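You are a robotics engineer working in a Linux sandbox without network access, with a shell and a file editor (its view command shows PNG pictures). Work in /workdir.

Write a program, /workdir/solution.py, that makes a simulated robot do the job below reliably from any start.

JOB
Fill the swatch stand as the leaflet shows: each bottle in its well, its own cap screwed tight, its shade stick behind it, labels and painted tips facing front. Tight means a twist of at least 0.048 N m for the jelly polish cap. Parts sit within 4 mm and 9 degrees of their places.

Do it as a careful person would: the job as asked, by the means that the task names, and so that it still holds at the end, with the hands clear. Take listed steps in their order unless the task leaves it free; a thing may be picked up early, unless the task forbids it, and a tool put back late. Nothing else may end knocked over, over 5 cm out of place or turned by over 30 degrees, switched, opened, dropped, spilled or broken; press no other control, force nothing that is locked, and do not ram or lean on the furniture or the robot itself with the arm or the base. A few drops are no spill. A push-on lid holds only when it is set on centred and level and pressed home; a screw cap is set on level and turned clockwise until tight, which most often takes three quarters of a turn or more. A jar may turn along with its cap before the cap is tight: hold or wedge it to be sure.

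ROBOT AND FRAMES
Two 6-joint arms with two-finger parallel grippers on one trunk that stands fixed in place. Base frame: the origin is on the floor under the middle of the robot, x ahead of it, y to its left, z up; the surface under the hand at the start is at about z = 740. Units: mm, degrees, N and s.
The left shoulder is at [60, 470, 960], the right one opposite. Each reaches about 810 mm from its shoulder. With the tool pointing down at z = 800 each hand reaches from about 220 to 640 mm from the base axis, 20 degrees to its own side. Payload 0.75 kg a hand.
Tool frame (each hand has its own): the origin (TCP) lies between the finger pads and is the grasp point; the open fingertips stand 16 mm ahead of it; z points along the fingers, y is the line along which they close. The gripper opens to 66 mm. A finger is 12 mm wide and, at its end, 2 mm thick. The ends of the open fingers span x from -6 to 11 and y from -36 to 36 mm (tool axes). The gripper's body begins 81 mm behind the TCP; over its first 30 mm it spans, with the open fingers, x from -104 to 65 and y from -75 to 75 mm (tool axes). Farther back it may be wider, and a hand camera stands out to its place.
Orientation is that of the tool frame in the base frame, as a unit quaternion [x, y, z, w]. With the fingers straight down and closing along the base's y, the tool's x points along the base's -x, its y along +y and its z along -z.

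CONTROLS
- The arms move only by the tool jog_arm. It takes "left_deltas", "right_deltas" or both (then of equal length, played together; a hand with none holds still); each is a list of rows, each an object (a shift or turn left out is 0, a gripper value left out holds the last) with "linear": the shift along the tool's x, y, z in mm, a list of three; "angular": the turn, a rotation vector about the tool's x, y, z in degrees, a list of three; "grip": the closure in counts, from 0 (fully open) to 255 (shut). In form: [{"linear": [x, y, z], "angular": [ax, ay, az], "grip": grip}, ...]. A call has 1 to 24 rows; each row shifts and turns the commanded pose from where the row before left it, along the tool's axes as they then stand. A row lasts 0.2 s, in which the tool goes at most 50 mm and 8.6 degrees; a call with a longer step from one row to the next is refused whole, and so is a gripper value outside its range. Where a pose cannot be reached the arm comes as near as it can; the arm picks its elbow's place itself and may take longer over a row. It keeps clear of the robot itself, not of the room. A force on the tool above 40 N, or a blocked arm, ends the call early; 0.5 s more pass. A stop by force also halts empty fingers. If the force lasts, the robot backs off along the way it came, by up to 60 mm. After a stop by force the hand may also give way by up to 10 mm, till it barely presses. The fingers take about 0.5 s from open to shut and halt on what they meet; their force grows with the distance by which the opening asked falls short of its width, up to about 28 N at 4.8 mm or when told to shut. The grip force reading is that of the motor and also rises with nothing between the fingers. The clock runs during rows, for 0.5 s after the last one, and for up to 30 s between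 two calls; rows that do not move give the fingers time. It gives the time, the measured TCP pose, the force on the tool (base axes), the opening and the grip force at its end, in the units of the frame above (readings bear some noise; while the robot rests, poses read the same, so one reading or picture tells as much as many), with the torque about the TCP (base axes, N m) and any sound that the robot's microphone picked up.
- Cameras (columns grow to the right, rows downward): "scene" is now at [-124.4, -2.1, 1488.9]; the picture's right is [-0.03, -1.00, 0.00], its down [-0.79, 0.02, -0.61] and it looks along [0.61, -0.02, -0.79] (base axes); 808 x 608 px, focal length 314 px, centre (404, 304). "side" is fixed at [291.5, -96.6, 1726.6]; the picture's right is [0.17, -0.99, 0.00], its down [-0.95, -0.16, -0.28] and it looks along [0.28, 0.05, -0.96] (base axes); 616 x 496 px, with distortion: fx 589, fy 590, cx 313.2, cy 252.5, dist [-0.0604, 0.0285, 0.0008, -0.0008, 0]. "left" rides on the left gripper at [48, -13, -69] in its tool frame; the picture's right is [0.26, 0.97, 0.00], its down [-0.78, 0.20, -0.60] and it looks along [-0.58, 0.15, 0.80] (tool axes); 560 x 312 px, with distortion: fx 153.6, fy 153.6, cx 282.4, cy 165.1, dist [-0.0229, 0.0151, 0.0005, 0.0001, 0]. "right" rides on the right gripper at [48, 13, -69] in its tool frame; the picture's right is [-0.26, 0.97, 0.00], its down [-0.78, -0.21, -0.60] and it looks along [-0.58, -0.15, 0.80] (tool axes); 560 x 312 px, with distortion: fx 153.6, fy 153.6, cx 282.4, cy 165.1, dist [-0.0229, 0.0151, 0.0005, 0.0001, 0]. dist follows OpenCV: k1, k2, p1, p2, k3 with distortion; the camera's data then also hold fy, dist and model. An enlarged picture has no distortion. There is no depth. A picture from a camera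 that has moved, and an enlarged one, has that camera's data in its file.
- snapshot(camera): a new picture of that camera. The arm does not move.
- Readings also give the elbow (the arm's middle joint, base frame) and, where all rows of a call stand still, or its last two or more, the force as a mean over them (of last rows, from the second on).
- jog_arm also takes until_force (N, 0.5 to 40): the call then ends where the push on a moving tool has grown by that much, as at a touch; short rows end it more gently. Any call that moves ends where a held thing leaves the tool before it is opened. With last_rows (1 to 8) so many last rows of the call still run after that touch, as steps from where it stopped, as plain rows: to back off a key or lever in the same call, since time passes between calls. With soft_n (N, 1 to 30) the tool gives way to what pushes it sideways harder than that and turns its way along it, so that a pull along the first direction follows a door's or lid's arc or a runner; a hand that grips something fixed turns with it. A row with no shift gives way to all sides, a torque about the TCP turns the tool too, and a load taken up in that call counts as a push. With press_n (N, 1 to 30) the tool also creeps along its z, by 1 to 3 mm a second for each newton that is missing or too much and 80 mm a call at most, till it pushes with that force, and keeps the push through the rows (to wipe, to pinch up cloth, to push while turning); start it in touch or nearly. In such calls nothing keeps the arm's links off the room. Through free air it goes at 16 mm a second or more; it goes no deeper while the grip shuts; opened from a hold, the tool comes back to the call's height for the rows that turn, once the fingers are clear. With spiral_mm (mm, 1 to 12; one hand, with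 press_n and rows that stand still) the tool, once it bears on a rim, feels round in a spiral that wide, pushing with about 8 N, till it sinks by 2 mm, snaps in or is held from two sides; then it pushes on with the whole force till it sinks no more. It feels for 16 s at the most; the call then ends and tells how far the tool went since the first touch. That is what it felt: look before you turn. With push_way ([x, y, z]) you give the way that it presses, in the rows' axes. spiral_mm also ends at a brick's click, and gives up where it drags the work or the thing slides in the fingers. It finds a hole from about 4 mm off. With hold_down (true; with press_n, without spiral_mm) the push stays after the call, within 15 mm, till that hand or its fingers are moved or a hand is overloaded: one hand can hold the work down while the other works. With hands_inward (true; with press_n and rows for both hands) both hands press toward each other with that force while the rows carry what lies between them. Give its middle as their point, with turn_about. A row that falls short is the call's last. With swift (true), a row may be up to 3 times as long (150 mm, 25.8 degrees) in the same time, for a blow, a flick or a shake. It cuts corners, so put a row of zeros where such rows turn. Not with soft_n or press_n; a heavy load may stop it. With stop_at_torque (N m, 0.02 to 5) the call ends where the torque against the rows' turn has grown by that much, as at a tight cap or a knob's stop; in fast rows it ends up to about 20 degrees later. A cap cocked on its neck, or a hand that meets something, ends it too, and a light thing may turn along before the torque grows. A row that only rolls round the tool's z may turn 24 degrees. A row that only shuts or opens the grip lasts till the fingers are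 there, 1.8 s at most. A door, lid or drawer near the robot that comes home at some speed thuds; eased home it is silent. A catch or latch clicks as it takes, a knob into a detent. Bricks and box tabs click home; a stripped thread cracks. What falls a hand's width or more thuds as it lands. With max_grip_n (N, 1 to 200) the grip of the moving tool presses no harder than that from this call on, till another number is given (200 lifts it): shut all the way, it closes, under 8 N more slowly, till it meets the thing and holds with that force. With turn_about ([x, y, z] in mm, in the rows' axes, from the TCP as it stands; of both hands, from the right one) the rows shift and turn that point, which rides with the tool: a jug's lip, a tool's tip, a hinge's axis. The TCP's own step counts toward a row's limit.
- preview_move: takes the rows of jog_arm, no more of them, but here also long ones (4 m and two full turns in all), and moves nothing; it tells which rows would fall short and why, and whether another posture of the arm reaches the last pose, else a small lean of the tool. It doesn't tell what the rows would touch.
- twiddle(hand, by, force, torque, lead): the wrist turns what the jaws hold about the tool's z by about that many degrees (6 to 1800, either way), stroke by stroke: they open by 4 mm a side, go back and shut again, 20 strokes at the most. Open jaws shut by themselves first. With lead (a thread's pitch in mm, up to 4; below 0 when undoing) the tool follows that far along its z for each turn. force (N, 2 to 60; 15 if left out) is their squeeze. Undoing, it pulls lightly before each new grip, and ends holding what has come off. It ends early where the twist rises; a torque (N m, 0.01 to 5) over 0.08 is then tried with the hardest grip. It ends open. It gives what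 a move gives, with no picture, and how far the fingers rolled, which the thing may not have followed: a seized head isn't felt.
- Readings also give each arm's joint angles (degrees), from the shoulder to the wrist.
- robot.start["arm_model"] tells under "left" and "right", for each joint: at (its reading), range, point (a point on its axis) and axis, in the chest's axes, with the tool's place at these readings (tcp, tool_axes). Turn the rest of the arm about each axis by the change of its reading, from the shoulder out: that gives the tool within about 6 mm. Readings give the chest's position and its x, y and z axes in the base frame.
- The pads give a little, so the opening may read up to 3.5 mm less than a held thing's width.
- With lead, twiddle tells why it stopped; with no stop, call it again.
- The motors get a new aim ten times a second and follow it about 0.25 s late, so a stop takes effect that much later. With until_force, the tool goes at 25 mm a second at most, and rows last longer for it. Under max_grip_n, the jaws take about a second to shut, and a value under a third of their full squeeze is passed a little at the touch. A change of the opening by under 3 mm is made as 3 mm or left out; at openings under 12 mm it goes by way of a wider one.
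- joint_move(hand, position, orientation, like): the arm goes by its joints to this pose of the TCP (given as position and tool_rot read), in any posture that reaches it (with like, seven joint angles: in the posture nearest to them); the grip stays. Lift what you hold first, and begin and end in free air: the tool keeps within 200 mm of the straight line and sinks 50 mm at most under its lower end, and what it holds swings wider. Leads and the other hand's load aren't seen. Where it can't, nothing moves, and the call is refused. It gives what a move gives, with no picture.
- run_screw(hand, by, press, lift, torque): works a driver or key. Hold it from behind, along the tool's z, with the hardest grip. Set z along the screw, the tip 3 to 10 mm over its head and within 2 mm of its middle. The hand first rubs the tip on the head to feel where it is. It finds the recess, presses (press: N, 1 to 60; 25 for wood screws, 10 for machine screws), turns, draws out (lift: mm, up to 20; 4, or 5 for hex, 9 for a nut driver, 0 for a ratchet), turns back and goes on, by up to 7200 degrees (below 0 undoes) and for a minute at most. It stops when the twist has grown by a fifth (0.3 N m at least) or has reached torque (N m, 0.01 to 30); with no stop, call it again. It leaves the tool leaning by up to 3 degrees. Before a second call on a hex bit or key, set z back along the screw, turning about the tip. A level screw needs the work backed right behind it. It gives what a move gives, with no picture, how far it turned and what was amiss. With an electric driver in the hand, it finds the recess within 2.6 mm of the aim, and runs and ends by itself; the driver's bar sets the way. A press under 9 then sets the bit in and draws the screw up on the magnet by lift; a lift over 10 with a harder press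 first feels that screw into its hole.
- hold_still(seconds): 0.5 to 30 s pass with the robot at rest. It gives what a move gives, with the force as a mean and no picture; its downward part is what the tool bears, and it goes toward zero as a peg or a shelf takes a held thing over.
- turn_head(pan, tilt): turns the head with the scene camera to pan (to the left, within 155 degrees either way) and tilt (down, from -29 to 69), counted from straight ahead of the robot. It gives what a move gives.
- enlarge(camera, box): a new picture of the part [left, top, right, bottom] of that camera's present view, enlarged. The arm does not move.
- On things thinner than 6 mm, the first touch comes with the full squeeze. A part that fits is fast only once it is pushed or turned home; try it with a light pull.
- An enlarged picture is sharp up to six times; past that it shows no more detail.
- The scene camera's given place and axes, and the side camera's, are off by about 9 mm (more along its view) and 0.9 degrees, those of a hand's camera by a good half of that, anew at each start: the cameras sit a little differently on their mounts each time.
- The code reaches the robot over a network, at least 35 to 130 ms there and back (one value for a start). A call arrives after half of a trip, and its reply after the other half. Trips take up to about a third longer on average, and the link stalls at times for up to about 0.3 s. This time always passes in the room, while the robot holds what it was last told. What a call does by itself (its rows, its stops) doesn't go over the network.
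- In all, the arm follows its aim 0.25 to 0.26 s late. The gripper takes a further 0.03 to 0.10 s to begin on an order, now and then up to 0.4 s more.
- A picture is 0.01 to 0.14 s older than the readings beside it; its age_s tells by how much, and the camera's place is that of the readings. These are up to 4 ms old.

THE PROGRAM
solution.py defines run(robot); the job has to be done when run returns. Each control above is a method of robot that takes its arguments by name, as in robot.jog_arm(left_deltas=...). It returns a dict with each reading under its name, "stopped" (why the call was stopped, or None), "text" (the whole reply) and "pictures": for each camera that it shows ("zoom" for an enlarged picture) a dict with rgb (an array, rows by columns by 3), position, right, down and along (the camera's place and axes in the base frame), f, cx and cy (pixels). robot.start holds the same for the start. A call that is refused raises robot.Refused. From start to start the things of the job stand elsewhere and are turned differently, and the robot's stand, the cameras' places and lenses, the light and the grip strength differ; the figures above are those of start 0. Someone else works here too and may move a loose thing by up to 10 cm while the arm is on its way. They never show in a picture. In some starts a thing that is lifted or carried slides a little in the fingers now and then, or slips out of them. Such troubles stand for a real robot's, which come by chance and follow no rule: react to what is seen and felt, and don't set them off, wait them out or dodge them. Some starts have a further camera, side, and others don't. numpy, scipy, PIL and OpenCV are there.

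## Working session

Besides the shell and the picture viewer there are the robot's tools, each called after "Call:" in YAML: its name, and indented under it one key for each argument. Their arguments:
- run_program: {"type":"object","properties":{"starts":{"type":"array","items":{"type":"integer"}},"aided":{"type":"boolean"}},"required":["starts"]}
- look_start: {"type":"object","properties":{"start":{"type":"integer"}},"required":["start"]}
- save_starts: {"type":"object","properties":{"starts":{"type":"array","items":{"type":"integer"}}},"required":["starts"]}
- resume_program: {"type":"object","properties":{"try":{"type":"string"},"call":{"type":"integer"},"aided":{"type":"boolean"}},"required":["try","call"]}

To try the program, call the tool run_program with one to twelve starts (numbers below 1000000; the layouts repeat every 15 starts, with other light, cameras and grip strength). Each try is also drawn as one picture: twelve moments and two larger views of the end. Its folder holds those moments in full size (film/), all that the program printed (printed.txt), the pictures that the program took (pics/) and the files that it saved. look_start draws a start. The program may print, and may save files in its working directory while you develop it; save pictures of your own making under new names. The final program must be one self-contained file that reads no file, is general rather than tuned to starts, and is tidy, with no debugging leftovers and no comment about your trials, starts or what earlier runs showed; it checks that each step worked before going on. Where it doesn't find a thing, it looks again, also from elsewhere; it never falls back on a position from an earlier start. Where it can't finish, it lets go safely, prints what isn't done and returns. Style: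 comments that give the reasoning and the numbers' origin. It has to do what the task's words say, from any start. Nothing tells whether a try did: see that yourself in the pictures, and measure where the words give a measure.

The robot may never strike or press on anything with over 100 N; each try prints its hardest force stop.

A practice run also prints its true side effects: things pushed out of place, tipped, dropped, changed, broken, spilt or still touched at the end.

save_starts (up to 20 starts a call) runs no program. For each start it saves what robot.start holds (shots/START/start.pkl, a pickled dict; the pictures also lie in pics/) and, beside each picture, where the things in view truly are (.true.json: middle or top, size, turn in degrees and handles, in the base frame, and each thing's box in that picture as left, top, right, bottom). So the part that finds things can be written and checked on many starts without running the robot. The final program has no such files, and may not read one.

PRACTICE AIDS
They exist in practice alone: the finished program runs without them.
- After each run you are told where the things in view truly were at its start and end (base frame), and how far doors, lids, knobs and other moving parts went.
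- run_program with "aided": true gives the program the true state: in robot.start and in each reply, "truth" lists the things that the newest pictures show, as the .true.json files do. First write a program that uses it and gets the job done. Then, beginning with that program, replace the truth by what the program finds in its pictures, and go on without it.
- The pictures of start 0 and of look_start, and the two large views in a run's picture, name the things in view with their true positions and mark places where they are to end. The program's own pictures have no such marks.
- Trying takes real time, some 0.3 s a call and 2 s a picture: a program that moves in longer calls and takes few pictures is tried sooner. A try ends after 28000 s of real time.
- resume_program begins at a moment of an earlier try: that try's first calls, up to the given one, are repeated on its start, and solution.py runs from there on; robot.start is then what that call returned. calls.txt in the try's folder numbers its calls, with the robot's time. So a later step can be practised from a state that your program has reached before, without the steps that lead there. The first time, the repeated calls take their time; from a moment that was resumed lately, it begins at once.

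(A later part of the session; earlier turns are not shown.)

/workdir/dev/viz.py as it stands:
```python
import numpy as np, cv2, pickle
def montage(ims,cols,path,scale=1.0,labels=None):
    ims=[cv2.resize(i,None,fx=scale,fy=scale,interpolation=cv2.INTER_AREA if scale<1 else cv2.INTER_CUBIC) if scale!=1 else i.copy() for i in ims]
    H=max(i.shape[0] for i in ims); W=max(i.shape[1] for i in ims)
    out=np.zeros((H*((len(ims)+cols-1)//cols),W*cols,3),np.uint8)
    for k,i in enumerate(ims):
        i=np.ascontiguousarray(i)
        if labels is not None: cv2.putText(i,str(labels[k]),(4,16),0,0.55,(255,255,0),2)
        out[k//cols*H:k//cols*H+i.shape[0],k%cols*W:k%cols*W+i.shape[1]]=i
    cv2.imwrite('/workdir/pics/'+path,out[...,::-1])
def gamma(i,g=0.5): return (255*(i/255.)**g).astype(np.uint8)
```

```bash
cd /workdir && cat src/g_work.py
```

```text
# --------------------------------------------------------------------------------------
# The work
# --------------------------------------------------------------------------------------
CARRYING_GRIP = 24
# The pads slip on a cap at about 0.0075 N m for each newton of grip, so this grip tightens it to
# some twice what is asked, and to no more. A cap is taken as tight at half as much again as the
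# 0.048 N m asked, which covers the noise of the reading.
TURNING_GRIP, TIGHT = 16, 0.072
# Where to aim, in tolerances, when a part misses its hole.
SEEKING = np.array([(0, 0), (0, 0), (-2, 0), (2, 0), (0, 0), (0, 1.5), (0, -1.5), (-4, 0), (4, 0)])


def way_out(tool):
    """The direction in which a hand comes and goes: back and up."""
    return unit(1.5 * Z - tool[:3, 2])


def backed(tool, distance):
    return shift(distance * way_out(tool)) @ tool


class Job:
    def __init__(self, robot):
        self.robot, self.world = robot, World(robot)
        self.arms, self.kit, self.finished = self.world.arms, self.world.kit, set()

    # ---- getting about
    def room(self, arm, tool):
        """The gap between a hand with its load and all else."""
        movers = hand_shapes(tool, arm.hand.opening)
        if arm.load:
            movers += [(solid, tool @ arm.load.place) for solid in arm.load.solids]
        return gap(movers, self.world.obstacles() + self.world.fences())

    def travel(self, arm, end):
        """Swing to a tool pose, rising on the way as far as is needed to clear everything."""
        def raised(joints, height):
            tool = arm.tool_at(joints)
            tool = above(tool, max(height - tool[2, 3], 0))
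            back = unit((apply(arm.base.pose, shoulder_of(arm.side)) - tool[:3, 3]) * (1, 1, 0))
            pulled = [arm.joints_for(shift(pull * back) @ tool) for pull in range(0, 130, 10)]
            return next((j for j in pulled if j[2] > min(joints[2], 35) - 1), pulled[-1]).clip(LOWEST, HIGHEST)

        def shortfall(stops):
            """How far the way falls short of a gap that widens to 18 mm away from its ends."""
            tools = [arm.tool_at(a + share * (b - a)) for a, b in zip([arm.joints] + stops, stops)
                     for share in np.linspace(0, 1, 2 + int(abs(b - a).max() / 3))]
            ends = [(tool[:3, 3], self.room(arm, tool)) for tool in (tools[0], tools[-1])]
            return max(min(18, *(room + 0.2 * np.linalg.norm(tool[:3, 3] - point) for point, room in ends))
                       - self.room(arm, tool) for tool in tools)

        end, best = arm.joints_for(end).clip(LOWEST, HIGHEST), (np.inf, None)
        for height in (None, 80, 110, 140, 180, 220):
            stops = [end]
            if height:
                stops = [raised(joints, height) for joints in (arm.joints, end)
                         if arm.tool_at(joints)[2, 3] < height] + stops
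            best = min(best, (shortfall(stops), stops), key=lambda way: way[0])
            if best[0] < 1.5:
                break
        arm.swing(*best[1])

    def park(self, but=None):
        """Take the arms aside, out of each other's way and of the head's view."""
        for arm in self.arms:
            if arm is not but and abs(arm.joints - arm.parked).max() > 8:
                self.travel(arm, arm.tool_at(arm.parked))

    def look_round(self):
        self.park()
        self.world.survey()

    def begin(self):
        """Find everything, and learn from a few postures over the kit how the arms misread."""
        for arm in self.arms:
            arm.wake()
        self.robot.turn_head(pan=0, tilt=48)
        self.world.find_kit()
        self.world.survey()
        for arm in self.arms:
            for y in (250, 150, 330):
                self.travel(arm, arm.base.pose @ hand_pose((310, arm.side * y, 875), 0, -15))
                if self.world.calibrate_camera(arm):
                    break
            for x, y, z, yaw, tilt in ((-70, 110, 140, 0, 10), (-40, 70, 110, 0, 35),
                                       (-60, 130, 100, -35, 25), (-40, 220, 110, 10, 20)):
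                self.travel(arm, hand_pose((x, arm.side * y, z), arm.side * yaw, tilt))
                self.world.hand_view(arm)
            self.park()

    # ---- taking and putting
    def take(self, part):
        """Take a part and lift it clear; or return at once if a closer look changes the plan."""
        arm, frame, grasp, _ = next_step(self.world, part)
        planned, tool = part.pose, inverse(part.pose) @ frame @ grasp.tool
        self.park(but=arm)
        arm.open_to(grasp.width + SLACK)
        self.travel(arm, backed(part.pose @ tool, 48))
        self.world.watch(part, arm, True)
        if np.linalg.norm(twist_between(planned, part.pose, part.middle) * (0.6, 0.6, 0.6, 1, 1, 1)) > 12:
            return
        arm.run_up(backed(part.pose @ tool, 20), PINCH, 22 * way_out(arm.tool))
        self.world.watch(part, arm)
        for _ in range(3):
            arm.run_up(part.pose @ tool, PINCH, 16 * way_out(arm.tool))
            self.world.watch(part, arm)
            if np.linalg.norm(twist_between(arm.tool, part.pose @ tool, PINCH)[3:] * (1, 1, 0.6)) < 1.5:
                break
        arm.shut(CARRYING_GRIP)
        if not grasp.width - 4 < arm.hand.opening < grasp.width + 2.5:
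            raise Trouble(f'the fingers shut to {arm.hand.opening:.0f} mm on {part.name}, not to {grasp.width:.0f}')
        self.disturb(part.bearer)
        part.move_to(arm.hand, part.pose)
        part.loosen(spread(*TAKEN, arm.tool[:3, :3]), apply(arm.tool, PINCH))
        part.final_grip = grasp.final
        self.finished.discard(part)
        arm.line(above(arm.tool, part.lift), 4)
        self.world.watch_load(arm)

    def disturb(self, block):
        """A block that has been pushed on may have slid."""
        if block in self.kit.loose[1:]:
            block.loosen(sliding(0.25, 0.8))

    def release(self, arm, frame):
        arm.load.lay(frame)
        arm.open_to(arm.hand.opening + SLACK)

    def lower(self, arm, frame, stride=3.0):
        """Bring the load to a pose. Where it meets something, each mm too far presses with 0.7 N."""
        arm.line(frame @ inverse(arm.load.place), stride)

    def hover(self, arm, frame, point, tolerance, tries):
        """Bring the load to a pose in free air, with most care for one point of it."""
        place = arm.load.place
        arm.settle(frame @ inverse(place), apply(place, point), 14 * Z, tolerance, tries)

    def enter(self, arm, spin, point, mouth):
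        """Lead a point of the load into the mouth of its goal: line it up just over that, and sink."""
        def height():
            return apply(part.pose, point)[2] - mouth

        def over(aside, lift):
            goal = part.goal @ spin
            arc = arm.own_rates(apply(goal, point))[3:, 1]      # the way that it will sink
            return shift(np.r_[aside, mouth - apply(goal, point)[2]] + lift * arc / arc[2]) @ goal

        part = arm.load
        self.hover(arm, over((0, 0), 5), point, 99, 1)
        self.world.watch_load(arm, True)
        for aside in SEEKING * part.tolerance:
            self.hover(arm, over(aside, 2.5), point, np.r_[part.tolerance, 4], 4)
            for depth, rock in ((4, 0), (6, part.rock), (6, part.rock)):
                if height() > -3.2 and (height() < -1 or rock or depth == 4):
                    arm.sink(apply(part.pose, point), height() + depth, rock)
            self.disturb(self.kit.stand)
            self.world.watch_load(arm, True)
            if height() < -2.8:
                return
            arm.sink(apply(part.pose, point), -7)
        raise Trouble(f'{part.name} does not go in')

    def insert(self, arm, spin):
        """Lead the load into its goal, mouth by mouth, and press it down."""
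        part = arm.load
        for point, mouth in part.entries:
            self.enter(arm, spin, point, mouth)
        for height in (-1, -4):
            if part.pose[2, 3] > part.goal[2, 3] + 2.5:
                self.lower(arm, above(part.goal @ spin, height), 2.5)
        if part.pose[2, 3] > part.goal[2, 3] + 6:
            raise Trouble(f'{part.name} does not go all the way down')

    def put(self, part):
        """Carry a held part to its goal or to a stage, let go, and see that it stays there."""
        arm, target, _, final = next_step(self.world, part)
        spin = inverse(part.goal) @ target
        self.travel(arm, above(target, part.lift + 8 if final else 20) @ inverse(part.place))
        view = self.world.watch_load(arm, True)
        if final:
            if isinstance(part, Cap):
                self.world.choose(self.world.track(part.bottle, view))
            self.insert(arm, spin)
            self.release(arm, part.goal)
            part.loosen(spread(0, (0, 0, 2)))
        else:
            for height, tries in ((7, 1), (3, 3)):
                self.hover(arm, above(target, height), part.middle, (2, 2, 3), tries)
                self.world.watch_load(arm, True)
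            arm.sink(apply(part.pose, part.middle), (part.pose - target)[2, 3] + 2)
            self.release(arm, part.pose)
        arm.line(backed(arm.tool, 22))
        self.world.watch(part, arm)
        arm.line(backed(arm.tool, 26), 10)
        if part.is_at(part.goal) and part.pose[2, 3] < part.goal[2, 3] + 3 and not isinstance(part, Cap):
            self.finished.add(part)

    def set_down(self, arm):
        """Leave a load that can't be brought to its place on the bare table."""
        part, spot = arm.load, apply(arm.base.pose, (350, arm.side * 150, 0))
        place = part.resting(part.pose[:3, :3], part.middle, spot, TABLE_Z)
        self.travel(arm, above(place, 25) @ inverse(part.place))
        self.lower(arm, place)
        self.release(arm, place)
        arm.line(backed(arm.tool, 45))

    # ---- screwing
    def plan_strokes(self, cap):
        """The arm, the grasp and the first and last yaw of the best stroke of up to 120 degrees. A
        long one saves time, but one that strains the arm would drag the stand about."""
        others, best = self.world.obstacles(cap, cap.bottle) + self.world.fences(), (-np.inf,)
        yaws = np.arange(150, -151, -10)
        for arm, tilt in product(self.arms, (20, 28, 36, 44, 52)):
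            grasp = grasp_of(21, 0, tilt)
            tools = [pose(turn(yaw * Z), cap.goal[:3, 3]) @ grasp for yaw in yaws]
            costs = [cost if cost < 5 and gap(hand_shapes(tool, 16.4 + SLACK), others, 8) > 5 else np.inf
                     for tool, cost in zip(tools, strain(arm, np.array(tools)))]
            for first, steps in product(range(len(yaws) - 4), range(4, 13)):
                run = costs[first:first + steps + 1]
                merit = 10 * len(run) - tilt / 2 - 30 * max(run) - abs(yaws[first] - 5 * len(run)) / 20
                if merit > best[0]:
                    best = merit, arm, grasp, yaws[first], yaws[first + len(run) - 1]
        if len(best) == 1:
            raise Trouble(f'there is no room to turn {cap.name}')
        return best[1:]

    def twist(self, arm):
        """The torque with which a hand turns clockwise about the vertical. It is read about the
        tool's own axis, since only that joint has little friction."""
        torques = []
        for _ in range(3):
            arm.read(self.robot.hold_still(seconds=0.5))
            torques.append(arm.torque)
        return np.mean(torques, 0) @ arm.reading[:3, 2] / arm.reading[2, 2]

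    def tighten(self, cap):
        """Turn a cap stroke by stroke till the fingers slip on it twice with enough torque.
        The well holds the bottle."""
        def tool(yaw, offset=0):
            return pose(turn(yaw * Z), cap.goal[:3, 3] + offset) @ grasp

        def stroke(start, end, offsets):
            arm.follow([arm.joints_for(tool(start + share * (end - start), offsets(share)))
                        for share in eased(3 + int(abs(end - start) / 9))])

        def grip(yaw, force):
            arm.settle(tool(yaw), PINCH, 16 * Z, (1.2, 1.2, 2.5))
            arm.shut(force)
            if not 13 < arm.hand.opening < 18:
                raise Trouble(f'the fingers missed {cap.name}')

        def let_go():
            arm.open_to(16.4 + SLACK)
            self.disturb(self.kit.stand)
            cap.lay(cap.goal)
            bottle.lay(bottle.goal)
            bottle.loosen(sliding(8, 0))

        def bottle_yaw():
            """Look, with the fingers open round the cap or over it."""
            self.world.choose(self.world.track(bottle, self.world.watch(cap, arm)))
            return yaw_of(inverse(bottle.goal) @ bottle.pose)

        bottle = cap.bottle
        arm, grasp, first, last = self.plan_strokes(cap)
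        self.park(but=arm)
        arm.open_to(16.4 + SLACK)
        self.travel(arm, tool(first, 30 * Z))
        firm = 0
        for turned in range(first - last, 1500, first - last):      # the thread has about a turn and a half
            bottle_yaw()
            grip(first, TURNING_GRIP if turned < 900 else 28)
            # Aiming lower follows the thread. Aiming at where the stand first stood keeps it there.
            push = np.r_[(WELLS[cap.shade] - bottle.goal[:3, 3])[:2].clip(-2, 2), -1.5]
            stroke(first, last, lambda share: share * push)
            firm = firm + 1 if turned > 200 and self.twist(arm) > TIGHT else 0
            if firm == 2:
                break
            let_go()
            stroke(last, first, lambda share: 16 * min(5 * share, 1) * Z)
        else:
            raise Trouble(f'{cap.name} does not get tight')
        # The bottle has been turned to the end of its play in the well: turn it back to the middle.
        yaw, askew = last, -8
        for tries_left in (3, 2, 1, 0):
            stroke(yaw, yaw - askew, lambda share: 0)
            let_go()
            yaw, askew = yaw - askew, bottle_yaw()
            if abs(askew) < 3.5 or not tries_left:
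                break
            grip(yaw, TURNING_GRIP)
        arm.line(above(arm.tool, 30))
        if abs(askew) > 7:
            raise Trouble(f'{bottle.name} does not face front')
        self.finished.add(cap)

    # ---- the whole
    def done(self, part):
        return part.is_at(part.goal) and part in self.finished

    def hunt(self, part):
        """Look from above, with the hands' cameras, for a part that the head can't see."""
        for arm in self.arms:
            self.park(but=arm)
            for x, y in product((-30, -150), (330, 200, 70)):
                self.travel(arm, hand_pose((x, arm.base.pose[1, 3] + arm.side * y, 150), 0, 0))
                self.world.find([part], [self.world.hand_view(arm)])
                if part.bearer:
                    return
        raise Trouble(f'{part.name} is not in sight')

    def recover(self):
        """After a mishap: let go of nothing that is truly held, get clear, and look afresh."""
        for arm in self.arms:
            arm.jog([{}])
            if arm.load and arm.hand.opening < 5:
                arm.load.move_to(None)
            if not arm.load:
                arm.open_to(min(arm.hand.opening + SLACK, 36))
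            if arm.tool[2, 3] < 130:
                arm.line(above(arm.tool, 40), 4)
        self.look_round()

    def advance(self, part):
        """Do the next step that a part needs."""
        if not part.bearer:
            self.hunt(part)
        elif not part.at_rest:
            self.put(part)
        elif isinstance(part, Cap) and part.is_at(part.goal):
            self.tighten(part)
        else:
            self.take(part)

    def finish(self, part):
        """Bring a part to its place, and after a mishap try again from how things then are."""
        mishaps, upset = 0, False
        for _ in range(24):
            try:
                if upset:
                    self.recover()
                upset = False
                if self.done(part) or mishaps > 4 or isinstance(part, Cap) and not self.done(part.bottle):
                    break
                self.advance(part)
            except Trouble as trouble:
                print(f'Trying again, since {trouble}.')
                mishaps, upset = mishaps + 1, True
                if mishaps in (2, 4):       # the grip may be to blame
                    part.final_grip = False
                if mishaps > 6:
                    raise
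        for arm in self.arms:
            if arm.load:
                self.set_down(arm)

    def work(self):
        self.begin()
        for _ in range(2):
            for part in self.world.parts:
                self.finish(part)
            self.look_round()
            if all(map(self.done, self.world.parts)):
                break


def run(robot):
    job = Job(robot)
    try:
        job.work()
    except (Trouble, robot.Refused) as trouble:
        print(f'Stopped, since {trouble}.')
    left = [part.name for part in job.world.parts if not job.done(part)]
    print('Not done: ' + ', '.join(left) if left else 'The stand is filled and the caps are tight.')
```

```bash
cd /workdir && cat dev/devlib.py && cat dev/x9.py dev/mk.sh dev/sum.sh dev/lib.py dev/mon.py dev/ed.py; ls runs/035_start149 | head
```

```text
# ---------------- development aids ----------------
import pickle,time,traceback,functools,os
np.set_printoptions(precision=1,suppress=True,linewidth=200)
LOG=open('out.txt','w'); NPIC=[0]; T0=time.time(); R=[None]; FITS=[]; JOB=[None]
LIMIT=dict(troubles=4,real=5400)
NUDGES=[]
class Abort(BaseException): pass
def P(*a):
    if NUDGES: print('   nudge',*NUDGES,file=LOG); NUDGES.clear()
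    print(*[('%.2f'%x if isinstance(x,(float,np.floating)) else x) for x in a],file=LOG,flush=True)
_print=print
def print(*a,**k):
    if 'file' in k: return _print(*a,**k)
    P('PRINT',*a)
    if str(a[0]).startswith('Trying'):
        LIMIT['troubles']-=1
        if LIMIT['troubles']<0: raise Abort
    else: _print(*a,**k)
def draw(im,view,pts,col):
    for u in view.project(pts)[0]:
        if np.all(abs(u)<5000): cv2.circle(im,tuple(np.round(u*16).astype(int)),8,col,-1,cv2.LINE_AA,4)
def lean(T): return np.r_[T[:3,3],T[:2,2]/RAD,yaw_of(T)] if T[2,2]>.9 else np.r_[T[:3,3],T[:3,2]*100,T[2,0]*100]
def save(w,view,tag,parts=(),kit=True):
    im=(255*(view.image.clip(0,255)/255)**.7).astype(np.uint8)
    if kit:
        sc=w.screens(view)
        for b in w.kit.loose: draw(im,view,b.marks(view,sc)[::2,0],(255,255,0))
    for p in parts:
        if p.bearer: draw(im,view,p.marks(view,w.screens(view,p))[:,0],(255,0,0) if p.shade==5 else (0,255,0))
    if view.camera is not w.eye: im=np.ascontiguousarray(im[::-1,::-1])
    cv2.putText(im,f'{NPIC[0]} {tag}',(4,16),0,.5,(255,0,0),2)
    cv2.imwrite(f'v{NPIC[0]:03d}.jpg',im[...,::-1],[cv2.IMWRITE_JPEG_QUALITY,93])
    pickle.dump(dict(picture=view.picture,camera=view.camera.name,tag=tag,state=getattr(view,'before',None) or state(w),truth=R[0].truth),open(f'v{NPIC[0]:03d}.pkl','wb'))
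    NPIC[0]+=1; return NPIC[0]-1
class Proxy:
    def __init__(s,robot,calls=0): s._r=robot; s.calls=calls; s.start=robot.start; s.Refused=robot.Refused; s.truth=None; s.clock=0; s.pics=0
    def __getattr__(s,k):
        def f(**kw):
            if time.time()-T0>LIMIT['real'] or os.path.exists('/workdir/STOP'): raise Abort
            r=getattr(s._r,k)(**kw); s.calls+=1; s.pics+=k in('enlarge','snapshot')
            if r.get('truth') and k in('enlarge','snapshot'): s.truth=r['truth']
            if 'left_position' in r: s.last=r
            s.clock=r.get('clock',s.clock)
            snd=[l for l in r.get('text','').split('\n') if 'sound' in l or 'heard' in l or 'short' in l]
            if r.get('stopped') or snd: P('   !!',s.calls,k,r.get('stopped'),snd,r.get('left_joint angles'),r.get('right_joint angles'))
            return r
        return f
def things(t):
    if isinstance(t,dict): t=t.get('things',None) or [x for v in t.values() if isinstance(v,(list,dict)) for x in things(v)]
    return t or []
def true_thing(p):
    c=[t for t in things(R[0].truth) if p.name.split()[0] in t['name']]
    if not c or not p.bearer: return None,None
    m=apply(p.pose,{'b':20,'c':4.3,'s':50}[p.name[0]]*Z)+ORIGIN
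    t=min(c,key=lambda t:np.linalg.norm(np.array(t['centre'])-m)); return t,np.array(t['centre'])-m
def truth_of(w,p):
    t,e=true_thing(p)
    return 'TRUE-est %s y%s t%s'%(e,t.get('yaw'),t.get('tilt')) if t else ''
try: K=int(os.getcwd().split('start')[-1].split('_')[0])
except Exception: K=0
ORIGIN=np.array([583.5 if K%15 in(3,12,13,14) else 533.5,-98 if K%15==11 else -48,772])
def state(w):
    B=w.belief.bodies; idx=lambda b:None if b is None else -1 if b is w.belief else B.index(b)
    return dict(calls=R[0].calls,doubt=w.belief.doubt.copy(),bodies=[(idx(b.bearer),b.place) for b in B],
        extra=[{k:v for k,v in b.__dict__.items() if k in('joints','ways','surplus','aim','reading','opening','grey','final_grip','torque','mode')} for b in B],
        clutter=[c.corners for c in w.clutter],tight=[B.index(c) for c in JOB[0].finished] if JOB[0] else [])
def put_state(w,d):
    B=w.belief.bodies; w.clutter=[Solid(c,spacing=6) for c in d['clutter']]
    for b,x in zip(B,d['extra']): b.__dict__.update(x)
    w.belief.restore((d['doubt'],[(None if i is None else w.belief if i<0 else B[i],p) for i,p in d['bodies']]))
    if JOB[0]: JOB[0].finished={B[i] for i in d['tight']}
def wrap(cls,name):
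    def deco(f):
        g=getattr(cls,name); setattr(cls,name,lambda *a,**k:f(g,*a,**k))
    return deco
@wrap(Job,'__init__')
def _(g,j,*a): g(j,*a); JOB[0]=j
@wrap(World,'fit')
def _(g,w,*a):
    r=g(w,*a); FITS.append('%.2f'%r); return r
@wrap(World,'locate')
def _(g,w,v):
    v.before=state(w); v.shares=g(w,v); return v.shares
def shares(w,v): return ''.join('%d'%min(9,v.shares[b]*10) if b in v.shares else '.' for b in w.kit.loose)
@wrap(World,'hand_view')
def _(g,w,arm,*a):
    T=arm.tool; v=g(w,arm,*a); w.lastviews=getattr(w,'lastviews',[])+[v]; v.twist=twist_between(T,arm.tool); FITS.clear()
    if not a: P('  cal',save(w,v,'cal'),shares(w,v),v.twist,'bias',arm.place,'base',lean(inverse(arm.base.pose)),'stand',lean(w.kit.stand.pose)[[0,1,5]])
    return v
def seen(g,w,p,tag,*a):
    T=p.pose; w.lastviews=[]
    try: return g(w,*a)
    finally:
        P('  %s'%tag,*[save(w,v,tag+' '+p.name,[p]) for v in w.lastviews],'#%d'%R[0].calls,*['%s %.1f'%(shares(w,v),np.linalg.norm(v.twist[3:])) for v in w.lastviews],'/'.join(FITS),*(('d',twist_between(T,p.pose),'at',lean(p.pose),truth_of(w,p)) if p.bearer else ()))
@wrap(World,'watch')
def _(g,w,p,*a): return seen(g,w,p,'see',p,*a)
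@wrap(World,'watch_load')
def _(g,w,arm,*a): return seen(g,w,arm.load,'held',arm,*a)
@wrap(World,'find')
def _(g,w,parts,views):
    m=g(w,parts,views)
    if views[0].camera is not w.eye: return m
    P('FIND','#%d'%R[0].calls,[save(w,v,'scene',w.parts) for v in views if not hasattr(v,'saved') and not setattr(v,'saved',1)],' '.join('%s%s:%s'%(p.name[0],p.shade+1,'-' if not p.bearer else '%.0f'%(10*m[p]-.5)+('' if any(p.is_at(s) for s in p.seat_poses) else str(lean(p.pose).round().astype(int)))) for p in parts),'blocks',*[lean(b.pose)[[0,1,5]] for b in w.kit.loose]); return m
@wrap(World,'calibrate_camera')
def _(g,w,arm):
    T=arm.camera.place; r=g(w,arm); P('mount',arm.name,r,twist_between(T,arm.camera.place)); return r
_next=next_step
def next_step(w,p,*a):
    t=time.process_time(); r=_next(w,p,*a); arm,T,g,fin=r; tool=T@g[0]
    P(' plan',arm.name,'tilt %.0f'%(math.acos(-tool[2,2])/RAD),'res %.0f elbow %.0f'%(arm.reserve(tool),arm.joints_for(tool)[2]),lean(T).round(),'final' if fin else '','cpu %.1f'%(time.process_time()-t)); return r
def checkpoint(j):
    pickle.dump(dict(state(j.world),pics={c:{**x,'rgb':x['rgb'][:,:,:1]*0} for c,x in R[0].start['pictures'].items()},start={k:v for k,v in R[0].start.items() if k.startswith(('left','right'))}),open(f'ck{R[0].calls}.pkl','wb'))
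def step(name):
    @wrap(Job,name)
    def _(g,j,*a,**k):
        checkpoint(j)
        P(name.upper(),*[x.name for x in a if isinstance(x,Part)],k or '','#%d clock %.0f real %.0f cpu %.0f'%(R[0].calls,R[0].clock,time.time()-T0,time.process_time()),'stand',lean(j.kit.stand.pose)[[0,1,5]]); return g(j,*a,**k)
for n in('take','put','tighten','recover','look_round','hunt','set_down'): step(n)
@wrap(Job,'lower')
def _(g,j,arm,T,stride=3.):
    g(j,arm,T,stride); P('  lower',twist_between(T,arm.load.pose),'at',arm.load.pose[:3,3])
@wrap(Job,'enter')
def _(g,j,arm,spin,point,mouth):
    j.entry=point,mouth; n=R[0].calls
    try: return g(j,arm,spin,point,mouth)
    finally: P('  ENTERED' ,R[0].calls-n); j.entry=None
RUNS=[]
@wrap(Arm,'run_up')
def _(g,arm,tool,point,away):
    s0=arm.surplus; g(arm,tool,point,away); NUDGES.append('(%.1f %.1f %.0f)'%tuple(twist_between(tool,arm.tool,point)[3:]))
    RUNS.append((arm.side,arm.joints,arm.joints-arm.joints_for(tool),s0,arm.ways)); pickle.dump(RUNS,open('runs.pkl','wb'))
@wrap(Arm,'sink')
def _(g,arm,pt,depth,rock=0):
    g(arm,pt,depth,rock); p=arm.load
    if getattr(JOB[0],'entry',None):
        point,mouth=JOB[0].entry; o=apply(p.pose,point)-np.r_[apply(p.goal,point)[:2],mouth]
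        NUDGES.append('%s(%.1f %.1f %.1f)'%('w' if rock else 'v' if depth>0 else '^',*o))
@wrap(Job,'twist')
def _(g,j,arm):
    r=g(j,arm); P('  twist %.3f'%r,'#%d'%R[0].calls,arm.hand.opening,R[0].last[arm.name+'_grip_force'],apply(arm.tool,PINCH)); return r
@wrap(Job,'plan_strokes')
def _(g,j,cap):
    r=g(j,cap); P(' strokes',r[0].name,'tilt %.0f'%(math.acos(-r[1][2,2])/RAD),r[2],r[3]); return r
@wrap(Arm,'shut')
def _(g,arm,f):
    g(arm,f)
    if f!=TURNING_GRIP: P('  shut',arm.hand.opening,R[0].last[arm.name+'_grip_force'])
_run=run
def run(robot):
    R[0]=Proxy(robot)
    if RESUME:
        d=pickle.load(open('/workdir/runs/'+RESUME,'rb')); robot.start['pictures']=d['pics']; R[0].calls=d['calls']
        @wrap(Job,'begin')
        def _(g,j): put_state(j.world,d)
    try: _run(R[0])
    except Abort: P('ABORT'); _print('ABORT')
    except Exception: P(traceback.format_exc()); _print('CRASH')
    P('END #%d clock %.0f real %.0f cpu %.0f pics %d'%(R[0].calls,R[0].clock,time.time()-T0,time.process_time(),R[0].pics))
def quick(j):
    j.begin(); P_=j.world.parts
    for s in ((0,2) if K%2 else (4,0)):
        for part in P_[s::6]: j.finish(part)
Job.work=quick
Job.tighten=lambda j,cap: j.finished.add(cap)
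#!/bin/bash
# mk.sh [resume checkpoint]  -> dev build
cd /workdir; (echo "import os; os.environ['OMP_NUM_THREADS']=os.environ['OPENBLAS_NUM_THREADS']='1'"; cat src/[a-y]_*.py dev/devlib.py; echo "RESUME='$1'"; echo "cv2.setNumThreads(1)"; [ -n "$2" ] && cat dev/$2) > solution.py; python -c "compile(open('/workdir/solution.py').read(),'s','exec')"
#!/bin/bash
# sum.sh RUN : short summary of each start of a run
cd /workdir/runs; for d in $1*; do echo; echo "== $d"; grep -E "^(TAKE|PUT|TIGHTEN|PRINT|END|SET|HUNT|ABORT|Traceback|  ENTERED|   !!)" $d/out.txt | awk '{ if ($1=="TAKE"||$1=="PUT"||$1=="TIGHTEN") { if (!q) printf " %s%s%s%s", substr($1,1,2), substr($2,1,1), substr($3,2,1), (FULL?$5:"") } else if ($1=="ENTERED") printf "(%s)",$2; else if ($1=="!!") { if (n++<3) print "\n" substr($0,1,130) } else print "\n" substr($0,1,130) }' FULL=$2; done
import glob,pickle,sys,time,os
for _f in sorted(glob.glob('/workdir/src/[a-y]_*.py')): exec(compile(open(_f).read(),_f,'exec'))
from viz import *
np.set_printoptions(precision=2,suppress=True,linewidth=200)
def draw(im,view,marks,col=(0,255,0),sc=1):
    for u in view.project(marks[:,0] if marks.ndim==3 else marks)[0]:
        if np.all(abs(u)<5000): cv2.circle(im,tuple(np.round(((u+.5)*sc-.5)*16).astype(int)),10,col,-1,cv2.LINE_AA,4)
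    return im
def rgb(v,g=.7): return gamma(v.image,g)
def lean(T): return np.r_[T[:3,3],T[:2,2]/RAD,yaw_of(T)] if T[2,2]>.9 else np.r_[T[:3,3],T[:3,2]*100,T[2,0]*100]
def origin(k): return np.array([583.5 if k%15 in(3,12,13,14) else 533.5,-98 if k%15==11 else -48,772])
class Rb0:
    start=pickle.load(open('/workdir/shots/0/start.pkl','rb'))
def put_state(w,d):
    B=w.belief.bodies; w.clutter=[Solid(c,spacing=6) for c in d['clutter']]
    for b,x in zip(B,d['extra']): b.__dict__.update(x)
    w.belief.restore((d['doubt'],[(None if i is None else w.belief if i<0 else B[i],p) for i,p in d['bodies']]))
def rundir(r): return sorted(glob.glob('/workdir/runs/'+r+'*'))[-1]
def load(r,n,w=None):
    d=pickle.load(open('%s/v%03d.pkl'%(rundir(r),n),'rb')); w=w or World(Rb0); put_state(w,d['state'])
    v=View(d['picture'],{'scene':w.eye,'left':w.arms[0].camera,'right':w.arms[1].camera}[d['camera']]); v.d=d; return w,v
def loadck(r,n):
    w=World(Rb0); put_state(w,pickle.load(open('%s/ck%d.pkl'%(rundir(r),n),'rb'))); return w
import sys,glob,cv2
from viz import *
d=sorted(glob.glob('/workdir/runs/'+sys.argv[1]+'*'))[-1]; ids=[]
for a in sys.argv[2].split(','):
    ids+=list(range(int(a.split('-')[0]),int(a.split('-')[1])+1)) if '-' in a else [int(a)]
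ims=[cv2.imread(f'{d}/v{i:03d}.jpg') for i in ids]; ims=[i[...,::-1] for i in ims if i is not None]
H=min(i.shape[0] for i in ims); ims=[cv2.resize(i,None,fx=H/i.shape[0],fy=H/i.shape[0],interpolation=cv2.INTER_AREA) for i in ims]
montage(ims,int(sys.argv[3]) if len(sys.argv)>3 else 3,'a.png',float(sys.argv[4]) if len(sys.argv)>4 else 1)
def sub(f,a,b):
    f='/workdir/'+('src/'+f+'.py' if '/' not in f else f)
    s=open(f).read(); assert s.count(a)==1,(f,a,s.count(a)); open(f,'w').write(s.replace(a,b))
def between(f,a,b,new):
    f='/workdir/src/'+f+'.py'; s=open(f).read(); i=s.index(a); j=s.index(b,i) if b else len(s); open(f,'w').write(s[:i]+new+s[j:])
calls.txt
ck116.pkl
ck127.pkl
ck143.pkl
ck156.pkl
ck174.pkl
ck181.pkl
ck186.pkl
ck192.pkl
ck200.pkl
```

```bash
cd /workdir/dev && python mon.py 035_start149 62,63,64,70 2 1.5; ls -la ../pics/a.png
```

```text
-rw-r--r-- 1 agent agent 1768679 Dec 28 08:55 ../pics/a.png
```

View /workdir/pics/a.png

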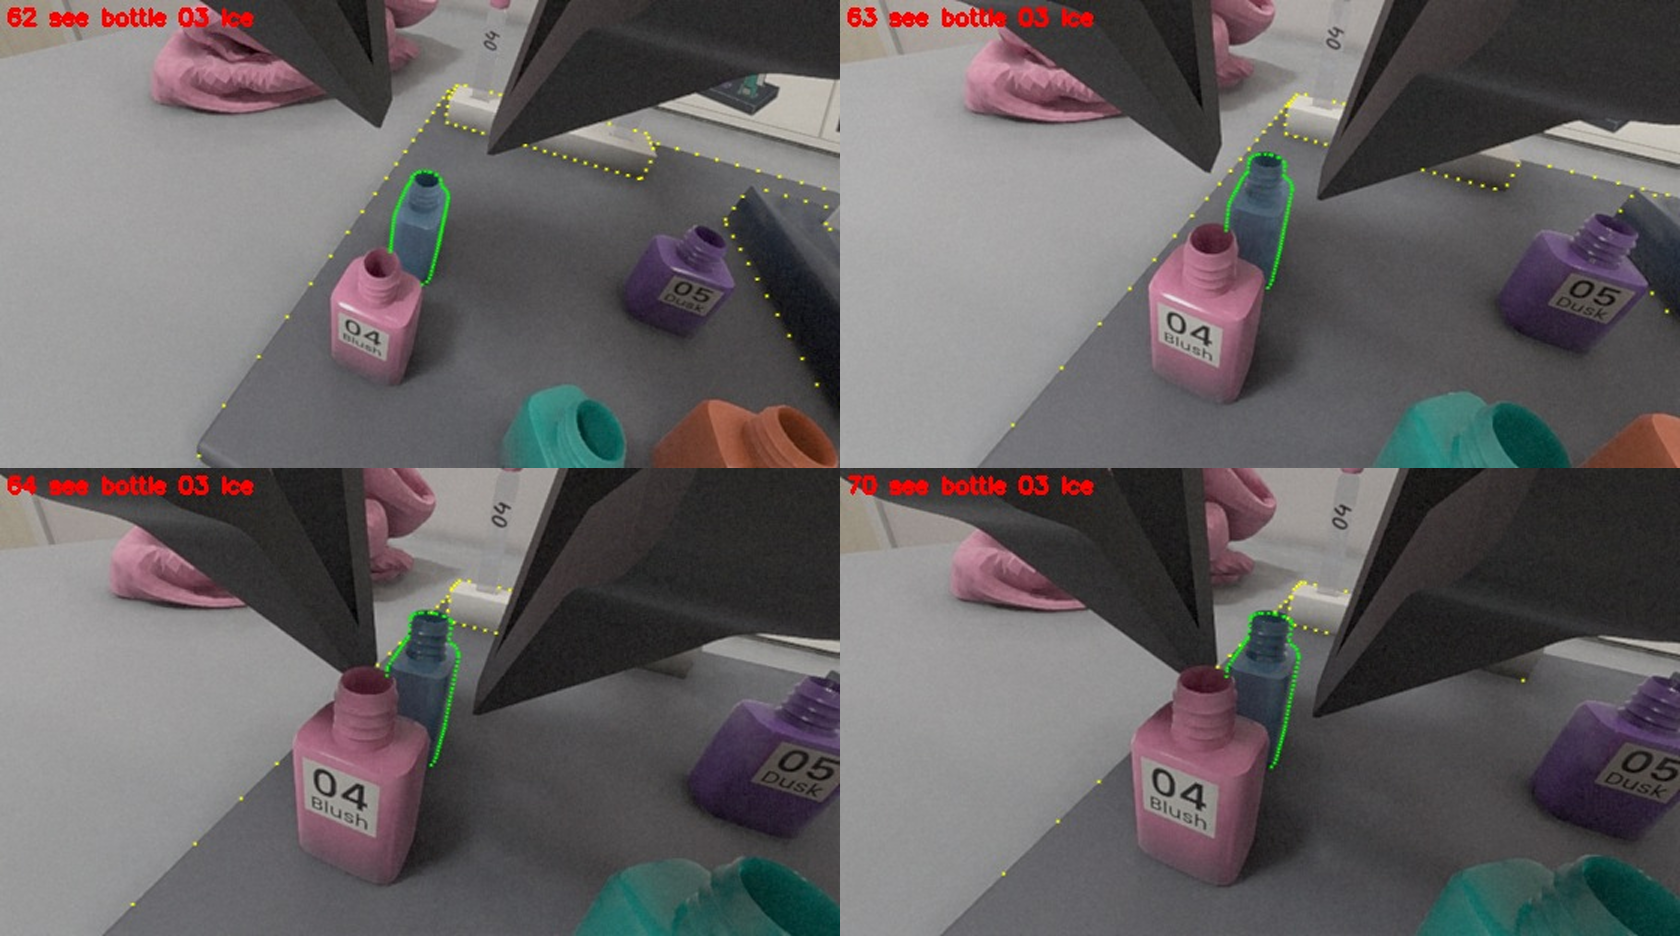

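```bash
cd /workdir && grep -n -A42 "TAKE stick 05" runs/035_start148/out.txt | cut -c1-250 | head -60
```

```text
73:TAKE stick 05 Dusk  #134 clock 260 real 381 cpu 44 stand [-0.7  0.7 -0.1]
74- plan left tilt 52 res 18 elbow 60 [101. 213. -22.  -2.   0.   1.]  cpu 0.1
75-  see 49 #139 9..5. 1.8 0.03/0.03/0.59/0.59/0.29/0.27/0.45/0.26/0.37/0.64/0.52/0.81/0.43/0.62/0.55/0.50/0.21/0.25/0.30/0.33/0.78/0.51/0.38/0.30/0.50/0.40/0.72/0.38/0.37/0.33/0.28/0.20 d [-109.9   32.7  104.8  287.5 -261.    -8.6] at [ 388.4  -47.8
76:TAKE stick 05 Dusk  #139 clock 276 real 399 cpu 47 stand [-0.7  0.7 -0.1]
77-PRINT Trying again, since there is no way to bring stick 05 Dusk to its place.
78-RECOVER  #139 clock 276 real 399 cpu 47 stand [-0.7  0.7 -0.1]
79-LOOK_ROUND  #144 clock 285 real 414 cpu 47 stand [-0.7  0.7 -0.1]
80-FIND #150 [50, 51, 52] b1:8[-11 235 -24   0   0  -3] b2:10[-61 190 -24   0   0  -1] b3:9[-11 280 -24   0   0   0] b4:9[-61 280 -24   0   0   0] b5:20 b6:7[-80 240 -24   0   0  79] c1:9 c2:10 c3:10 c4:10 c5:18 c6:9 s1:7 s2:7[ 109  245  -31   96   2
81:TAKE stick 05 Dusk  #150 clock 294 real 441 cpu 63 stand [-0.8 -0.1 -0.1]
82-PRINT Trying again, since there is no way to bring stick 05 Dusk to its place.
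83-RECOVER  #150 clock 294 real 441 cpu 63 stand [-0.8 -0.1 -0.1]
84-LOOK_ROUND  #152 clock 311 real 453 cpu 63 stand [-0.8 -0.1 -0.1]
85-FIND #156 [53, 54, 55] b1:9[-11 235 -24   0   0  -2] b2:10[-61 190 -24   0   0   0] b3:9[-11 280 -24   0   0   0] b4:9[-61 280 -24   0   0   0] b5:20 b6:7[-80 240 -24   0   0  79] c1:9 c2:10 c3:10 c4:10 c5:18 c6:9 s1:7 s2:9 s3:8 s4:9 s5:8 s6:8 blo
86:TAKE stick 05 Dusk  #156 clock 311 real 461 cpu 67 stand [-0.8 -0.1 -0.1]
87- plan left tilt 51 res 25 elbow 56 [ 84. 196. -21.  -1.  -5.  -0.]  cpu 0.1
88-  see 56 #160 9..9. 1.1 0.92 d [ 0.2  0.  -0.4 -0.1  0.2  0.3] at [ 83.9 195.8 -21.1  -1.2  -5.4  -0.5] TRUE-est [-0.3 -0.1 -0.6] y-90.0 t6
89-   nudge (-0.9 -0.1 -0)
90-  see 57 #162 9..8. 0.3 0.87 d [ 0.1  0.  -0.1 -0.   0.1  0.1] at [ 83.8 195.9 -21.1  -1.2  -5.5  -0.6] TRUE-est [-0.3 -0.1 -0.7] y-90.0 t6
91-   nudge (-0.4 -0.3 0)
92-  see 58 #164 9..8. 0.2 0.87 d [ 0.   0.  -0.2 -0.   0.1  0. ] at [ 83.8 196.  -21.   -1.2  -5.5  -0.8] TRUE-est [-0.2 -0.1 -0.7] y-90.0 t6
93-  shut 9.60 19.70
94-  held 59 #167 9..9. 0.4 0.86 d [-0.1 -1.1 -0.2  1.8 -0.2  0.2] at [ 85.2 196.    5.5  -2.1  -5.6  -1.2] TRUE-est [ 0.1 -0.2 -0.2] y-90.0 t5
95-PUT stick 05 Dusk  #167 clock 337 real 495 cpu 68 stand [-0.8 -0.1 -0.1]
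96- plan left tilt 41 res 22 elbow 60 [ -39.  -11.  -23.  -97.   26.    0. -100.]  cpu 0.1
97-  held 60 61 #172 987.. 4.0 98... 4.3 0.96/0.94 d [-1.3  0.7  0.3 -1.4  1.1 -5.5] at [-41.2 -10.7  -6.4 -96.8  25.   -0.2 -99.9] TRUE-est [0.1 1.2 0.5] y76.0 t90
98-   nudge (0.4 -0.4 3)
99-  held 62 63 #175 99... 0.3 98... 0.8 0.97/0.94 d [-0.9  0.2  0.1  0.2  0.3 -0.1] at [ -38.3  -11.   -13.6  -96.7   25.3   -0.4 -100. ] TRUE-est [0.2 1.4 0.8] y75.0 t90
100-   nudge (0.4 0.0 1)
101-  held 64 65 #178 99... 0.4 97... 0.4 0.94/0.94 d [ 0.3  0.1 -0.1 -0.2 -0.1 -0.8] at [ -38.7  -11.   -20.1  -96.6   25.9    0.4 -100. ] TRUE-est [-0.5  1.1  1.9] y75.0 t90
102-  see 66 #182 999.. 0.4 0.97 d [ 0.2  0.7 -0.3 -0.8 -0.6 -1. ] at [ -39.6  -11.6  -23.6  -96.4   26.4    1.3 -100. ] TRUE-est [-0.7  1.4 -0. ] y75.0 t90
103:TAKE stick 05 Dusk  #183 clock 365 real 554 cpu 71 stand [-1.  -1.5 -0. ]
104- plan right tilt 39 res 24 elbow 61 [ -40.  -12.  -24.  -96.   26.    1. -100.]  cpu 0.0
105-  see 67 #189 99... 2.8 0.96 d [-0.   0.1  0.4  0.   0.5 -0.1] at [ -39.6  -11.1  -23.7  -96.6   25.8    1.4 -100. ] TRUE-est [-0.6  1.2  0. ] y75.0 t90
106-   nudge (-0.8 0.9 -0)
107-  see 68 #191 99... 0.3 0.95 d [ 0.1  0.2  0.1  0.1  0.3 -0.1] at [ -39.5  -10.9  -23.9  -96.6   25.6    1.8 -100. ] TRUE-est [-0.7  1.1 -0.1] y75.0 t90
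108-   nudge (0.2 -0.5 1)
109-  see 69 #193 99... 0.2 0.93 d [ 0.   0.2  0.2  0.2  0.1 -0.1] at [ -39.3  -10.8  -24.   -96.7   25.3    2.1 -100. ] TRUE-est [-0.8  1.1 -0.1] y75.0 t90
110-  shut 9.40 21.50
111-  held 70 #196 98... 0.4 0.98 d [ 0.3 -0.3  0.   0.3 -0.5 -0.1] at [ -38.8   -9.4    5.9  -96.8   24.9    1.5 -100. ] TRUE-est [-0.3  1.   0.3] y75.0 t91
112-PUT stick 05 Dusk  #196 clock 391 real 586 cpu 72 stand [-0.9 -1.2 -0.1]
113- plan right tilt 50 res 23 elbow 65 [ 44. -70. -18.   0.   0.  -0.] final cpu 0.0
114-  held 71 72 #201 99..6 1.1 779.0 3.4 0.83/0.88 d [-0.1  1.  -0.4  0.9  0.2 -0.4] at [ 42.1 -71.7  17.6   2.1  -0.3  -1.3] TRUE-est [ 0.6 -0.1 -1.6] y-91.0 t3
115-   nudge (-1.4 -0.1 -1)
116-  held 73 74 #204 99..5 0.3 989.5 0.8 0.94/0.84 d [-0.1 -0.  -0.2  0.3 -0.  -0.4] at [ 44.  -68.6   3.4   0.4  -0.1  -0.6] TRUE-est [ 0.1 -0.3 -1.4] y-90.0 t1
117-   nudge (-0.8 0.3 0) (-0.2 0.3 -1) v(0.4 0.7 -3.5)
118-  held 75 76 #209 89..5 0.2 988.5 1.9 0.93/0.86 d [-0.1  0.1 -0.1  0.1 -0.2 -0.3] at [ 44.5 -68.4  -3.8   0.6   0.3   0. ] TRUE-est [-0.4  0.2 -1.2] y-89.0 t1
119-  ENTERED 8
120-  lower [ 0.2  0.2 -0.   1.1  0.2  2.9] at [ 45.2 -68.6 -16.1]
121-  see 77 #213 99..5 0.2 0.86 d [-0.5 -0.1  0.5 -0.   0.1  1.4] at [ 44.1 -68.7 -16.6  -0.1   0.5   0.3] TRUE-est [ 1.5 -0.8 -1.4] y-90.0 t3
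122-TAKE bottle 01 Snow  #214 clock 425 real 654 cpu 76 stand [-0.3  0.3 -0.1]
123- plan left tilt 36 res 12 elbow 87 [-11. 235. -24.   0.   0.  -2.]  cpu 0.1
124-  see 78 #220 97.7. 1.6 0.88/0.88/0.22 d [-0.  -0.   0.4  0.   0.   0. ] at [-10.9 235.1 -24.    0.    0.1  -2. ] TRUE-est [ 0.4 -0.1 -0. ] y-90.0 t0
125-   nudge (0.1 -0.3 1)
126-  see 79 #222 97.8. 0.4 0.88/0.97 d [0.2 0.1 3.5 0.1 0.4 0.1] at [-10.8 235.5 -23.9   0.1  -0.1   1.5] TRUE-est [ 0.3 -0.5 -0.1] y-90.0 t0
127-   nudge (-0.8 -0.3 0)
128-  see 80 #224 .8.8. 3.0 0.92 d [-0.   0.1  0.  -0.4  0.   0.2] at [-11.2 235.6 -23.7   0.2  -0.1   1.5] TRUE-est [ 0.6 -0.5 -0.3] y-90.0 t0
129-  shut 21.60 20.00
130-  held 81 #227 98.4. 0.4 0.66/0.66/0.63 d [-0.4  0.5 -0.  -0.  -0.4  0.9] at [-11.7 235.7   3.7   1.3   0.2   1.6] TRUE-est [ 0.7  0.2 -0.7] y-89.0 t0
131-PUT bottle 01 Snow  #227 clock 456 real 691 cpu 78 stand [-0.2  0.1 -0.2]
132- plan left tilt 37 res 22 elbow 50 [  0. 115. -13.   0.   0.  -0.] final cpu 0.1
```

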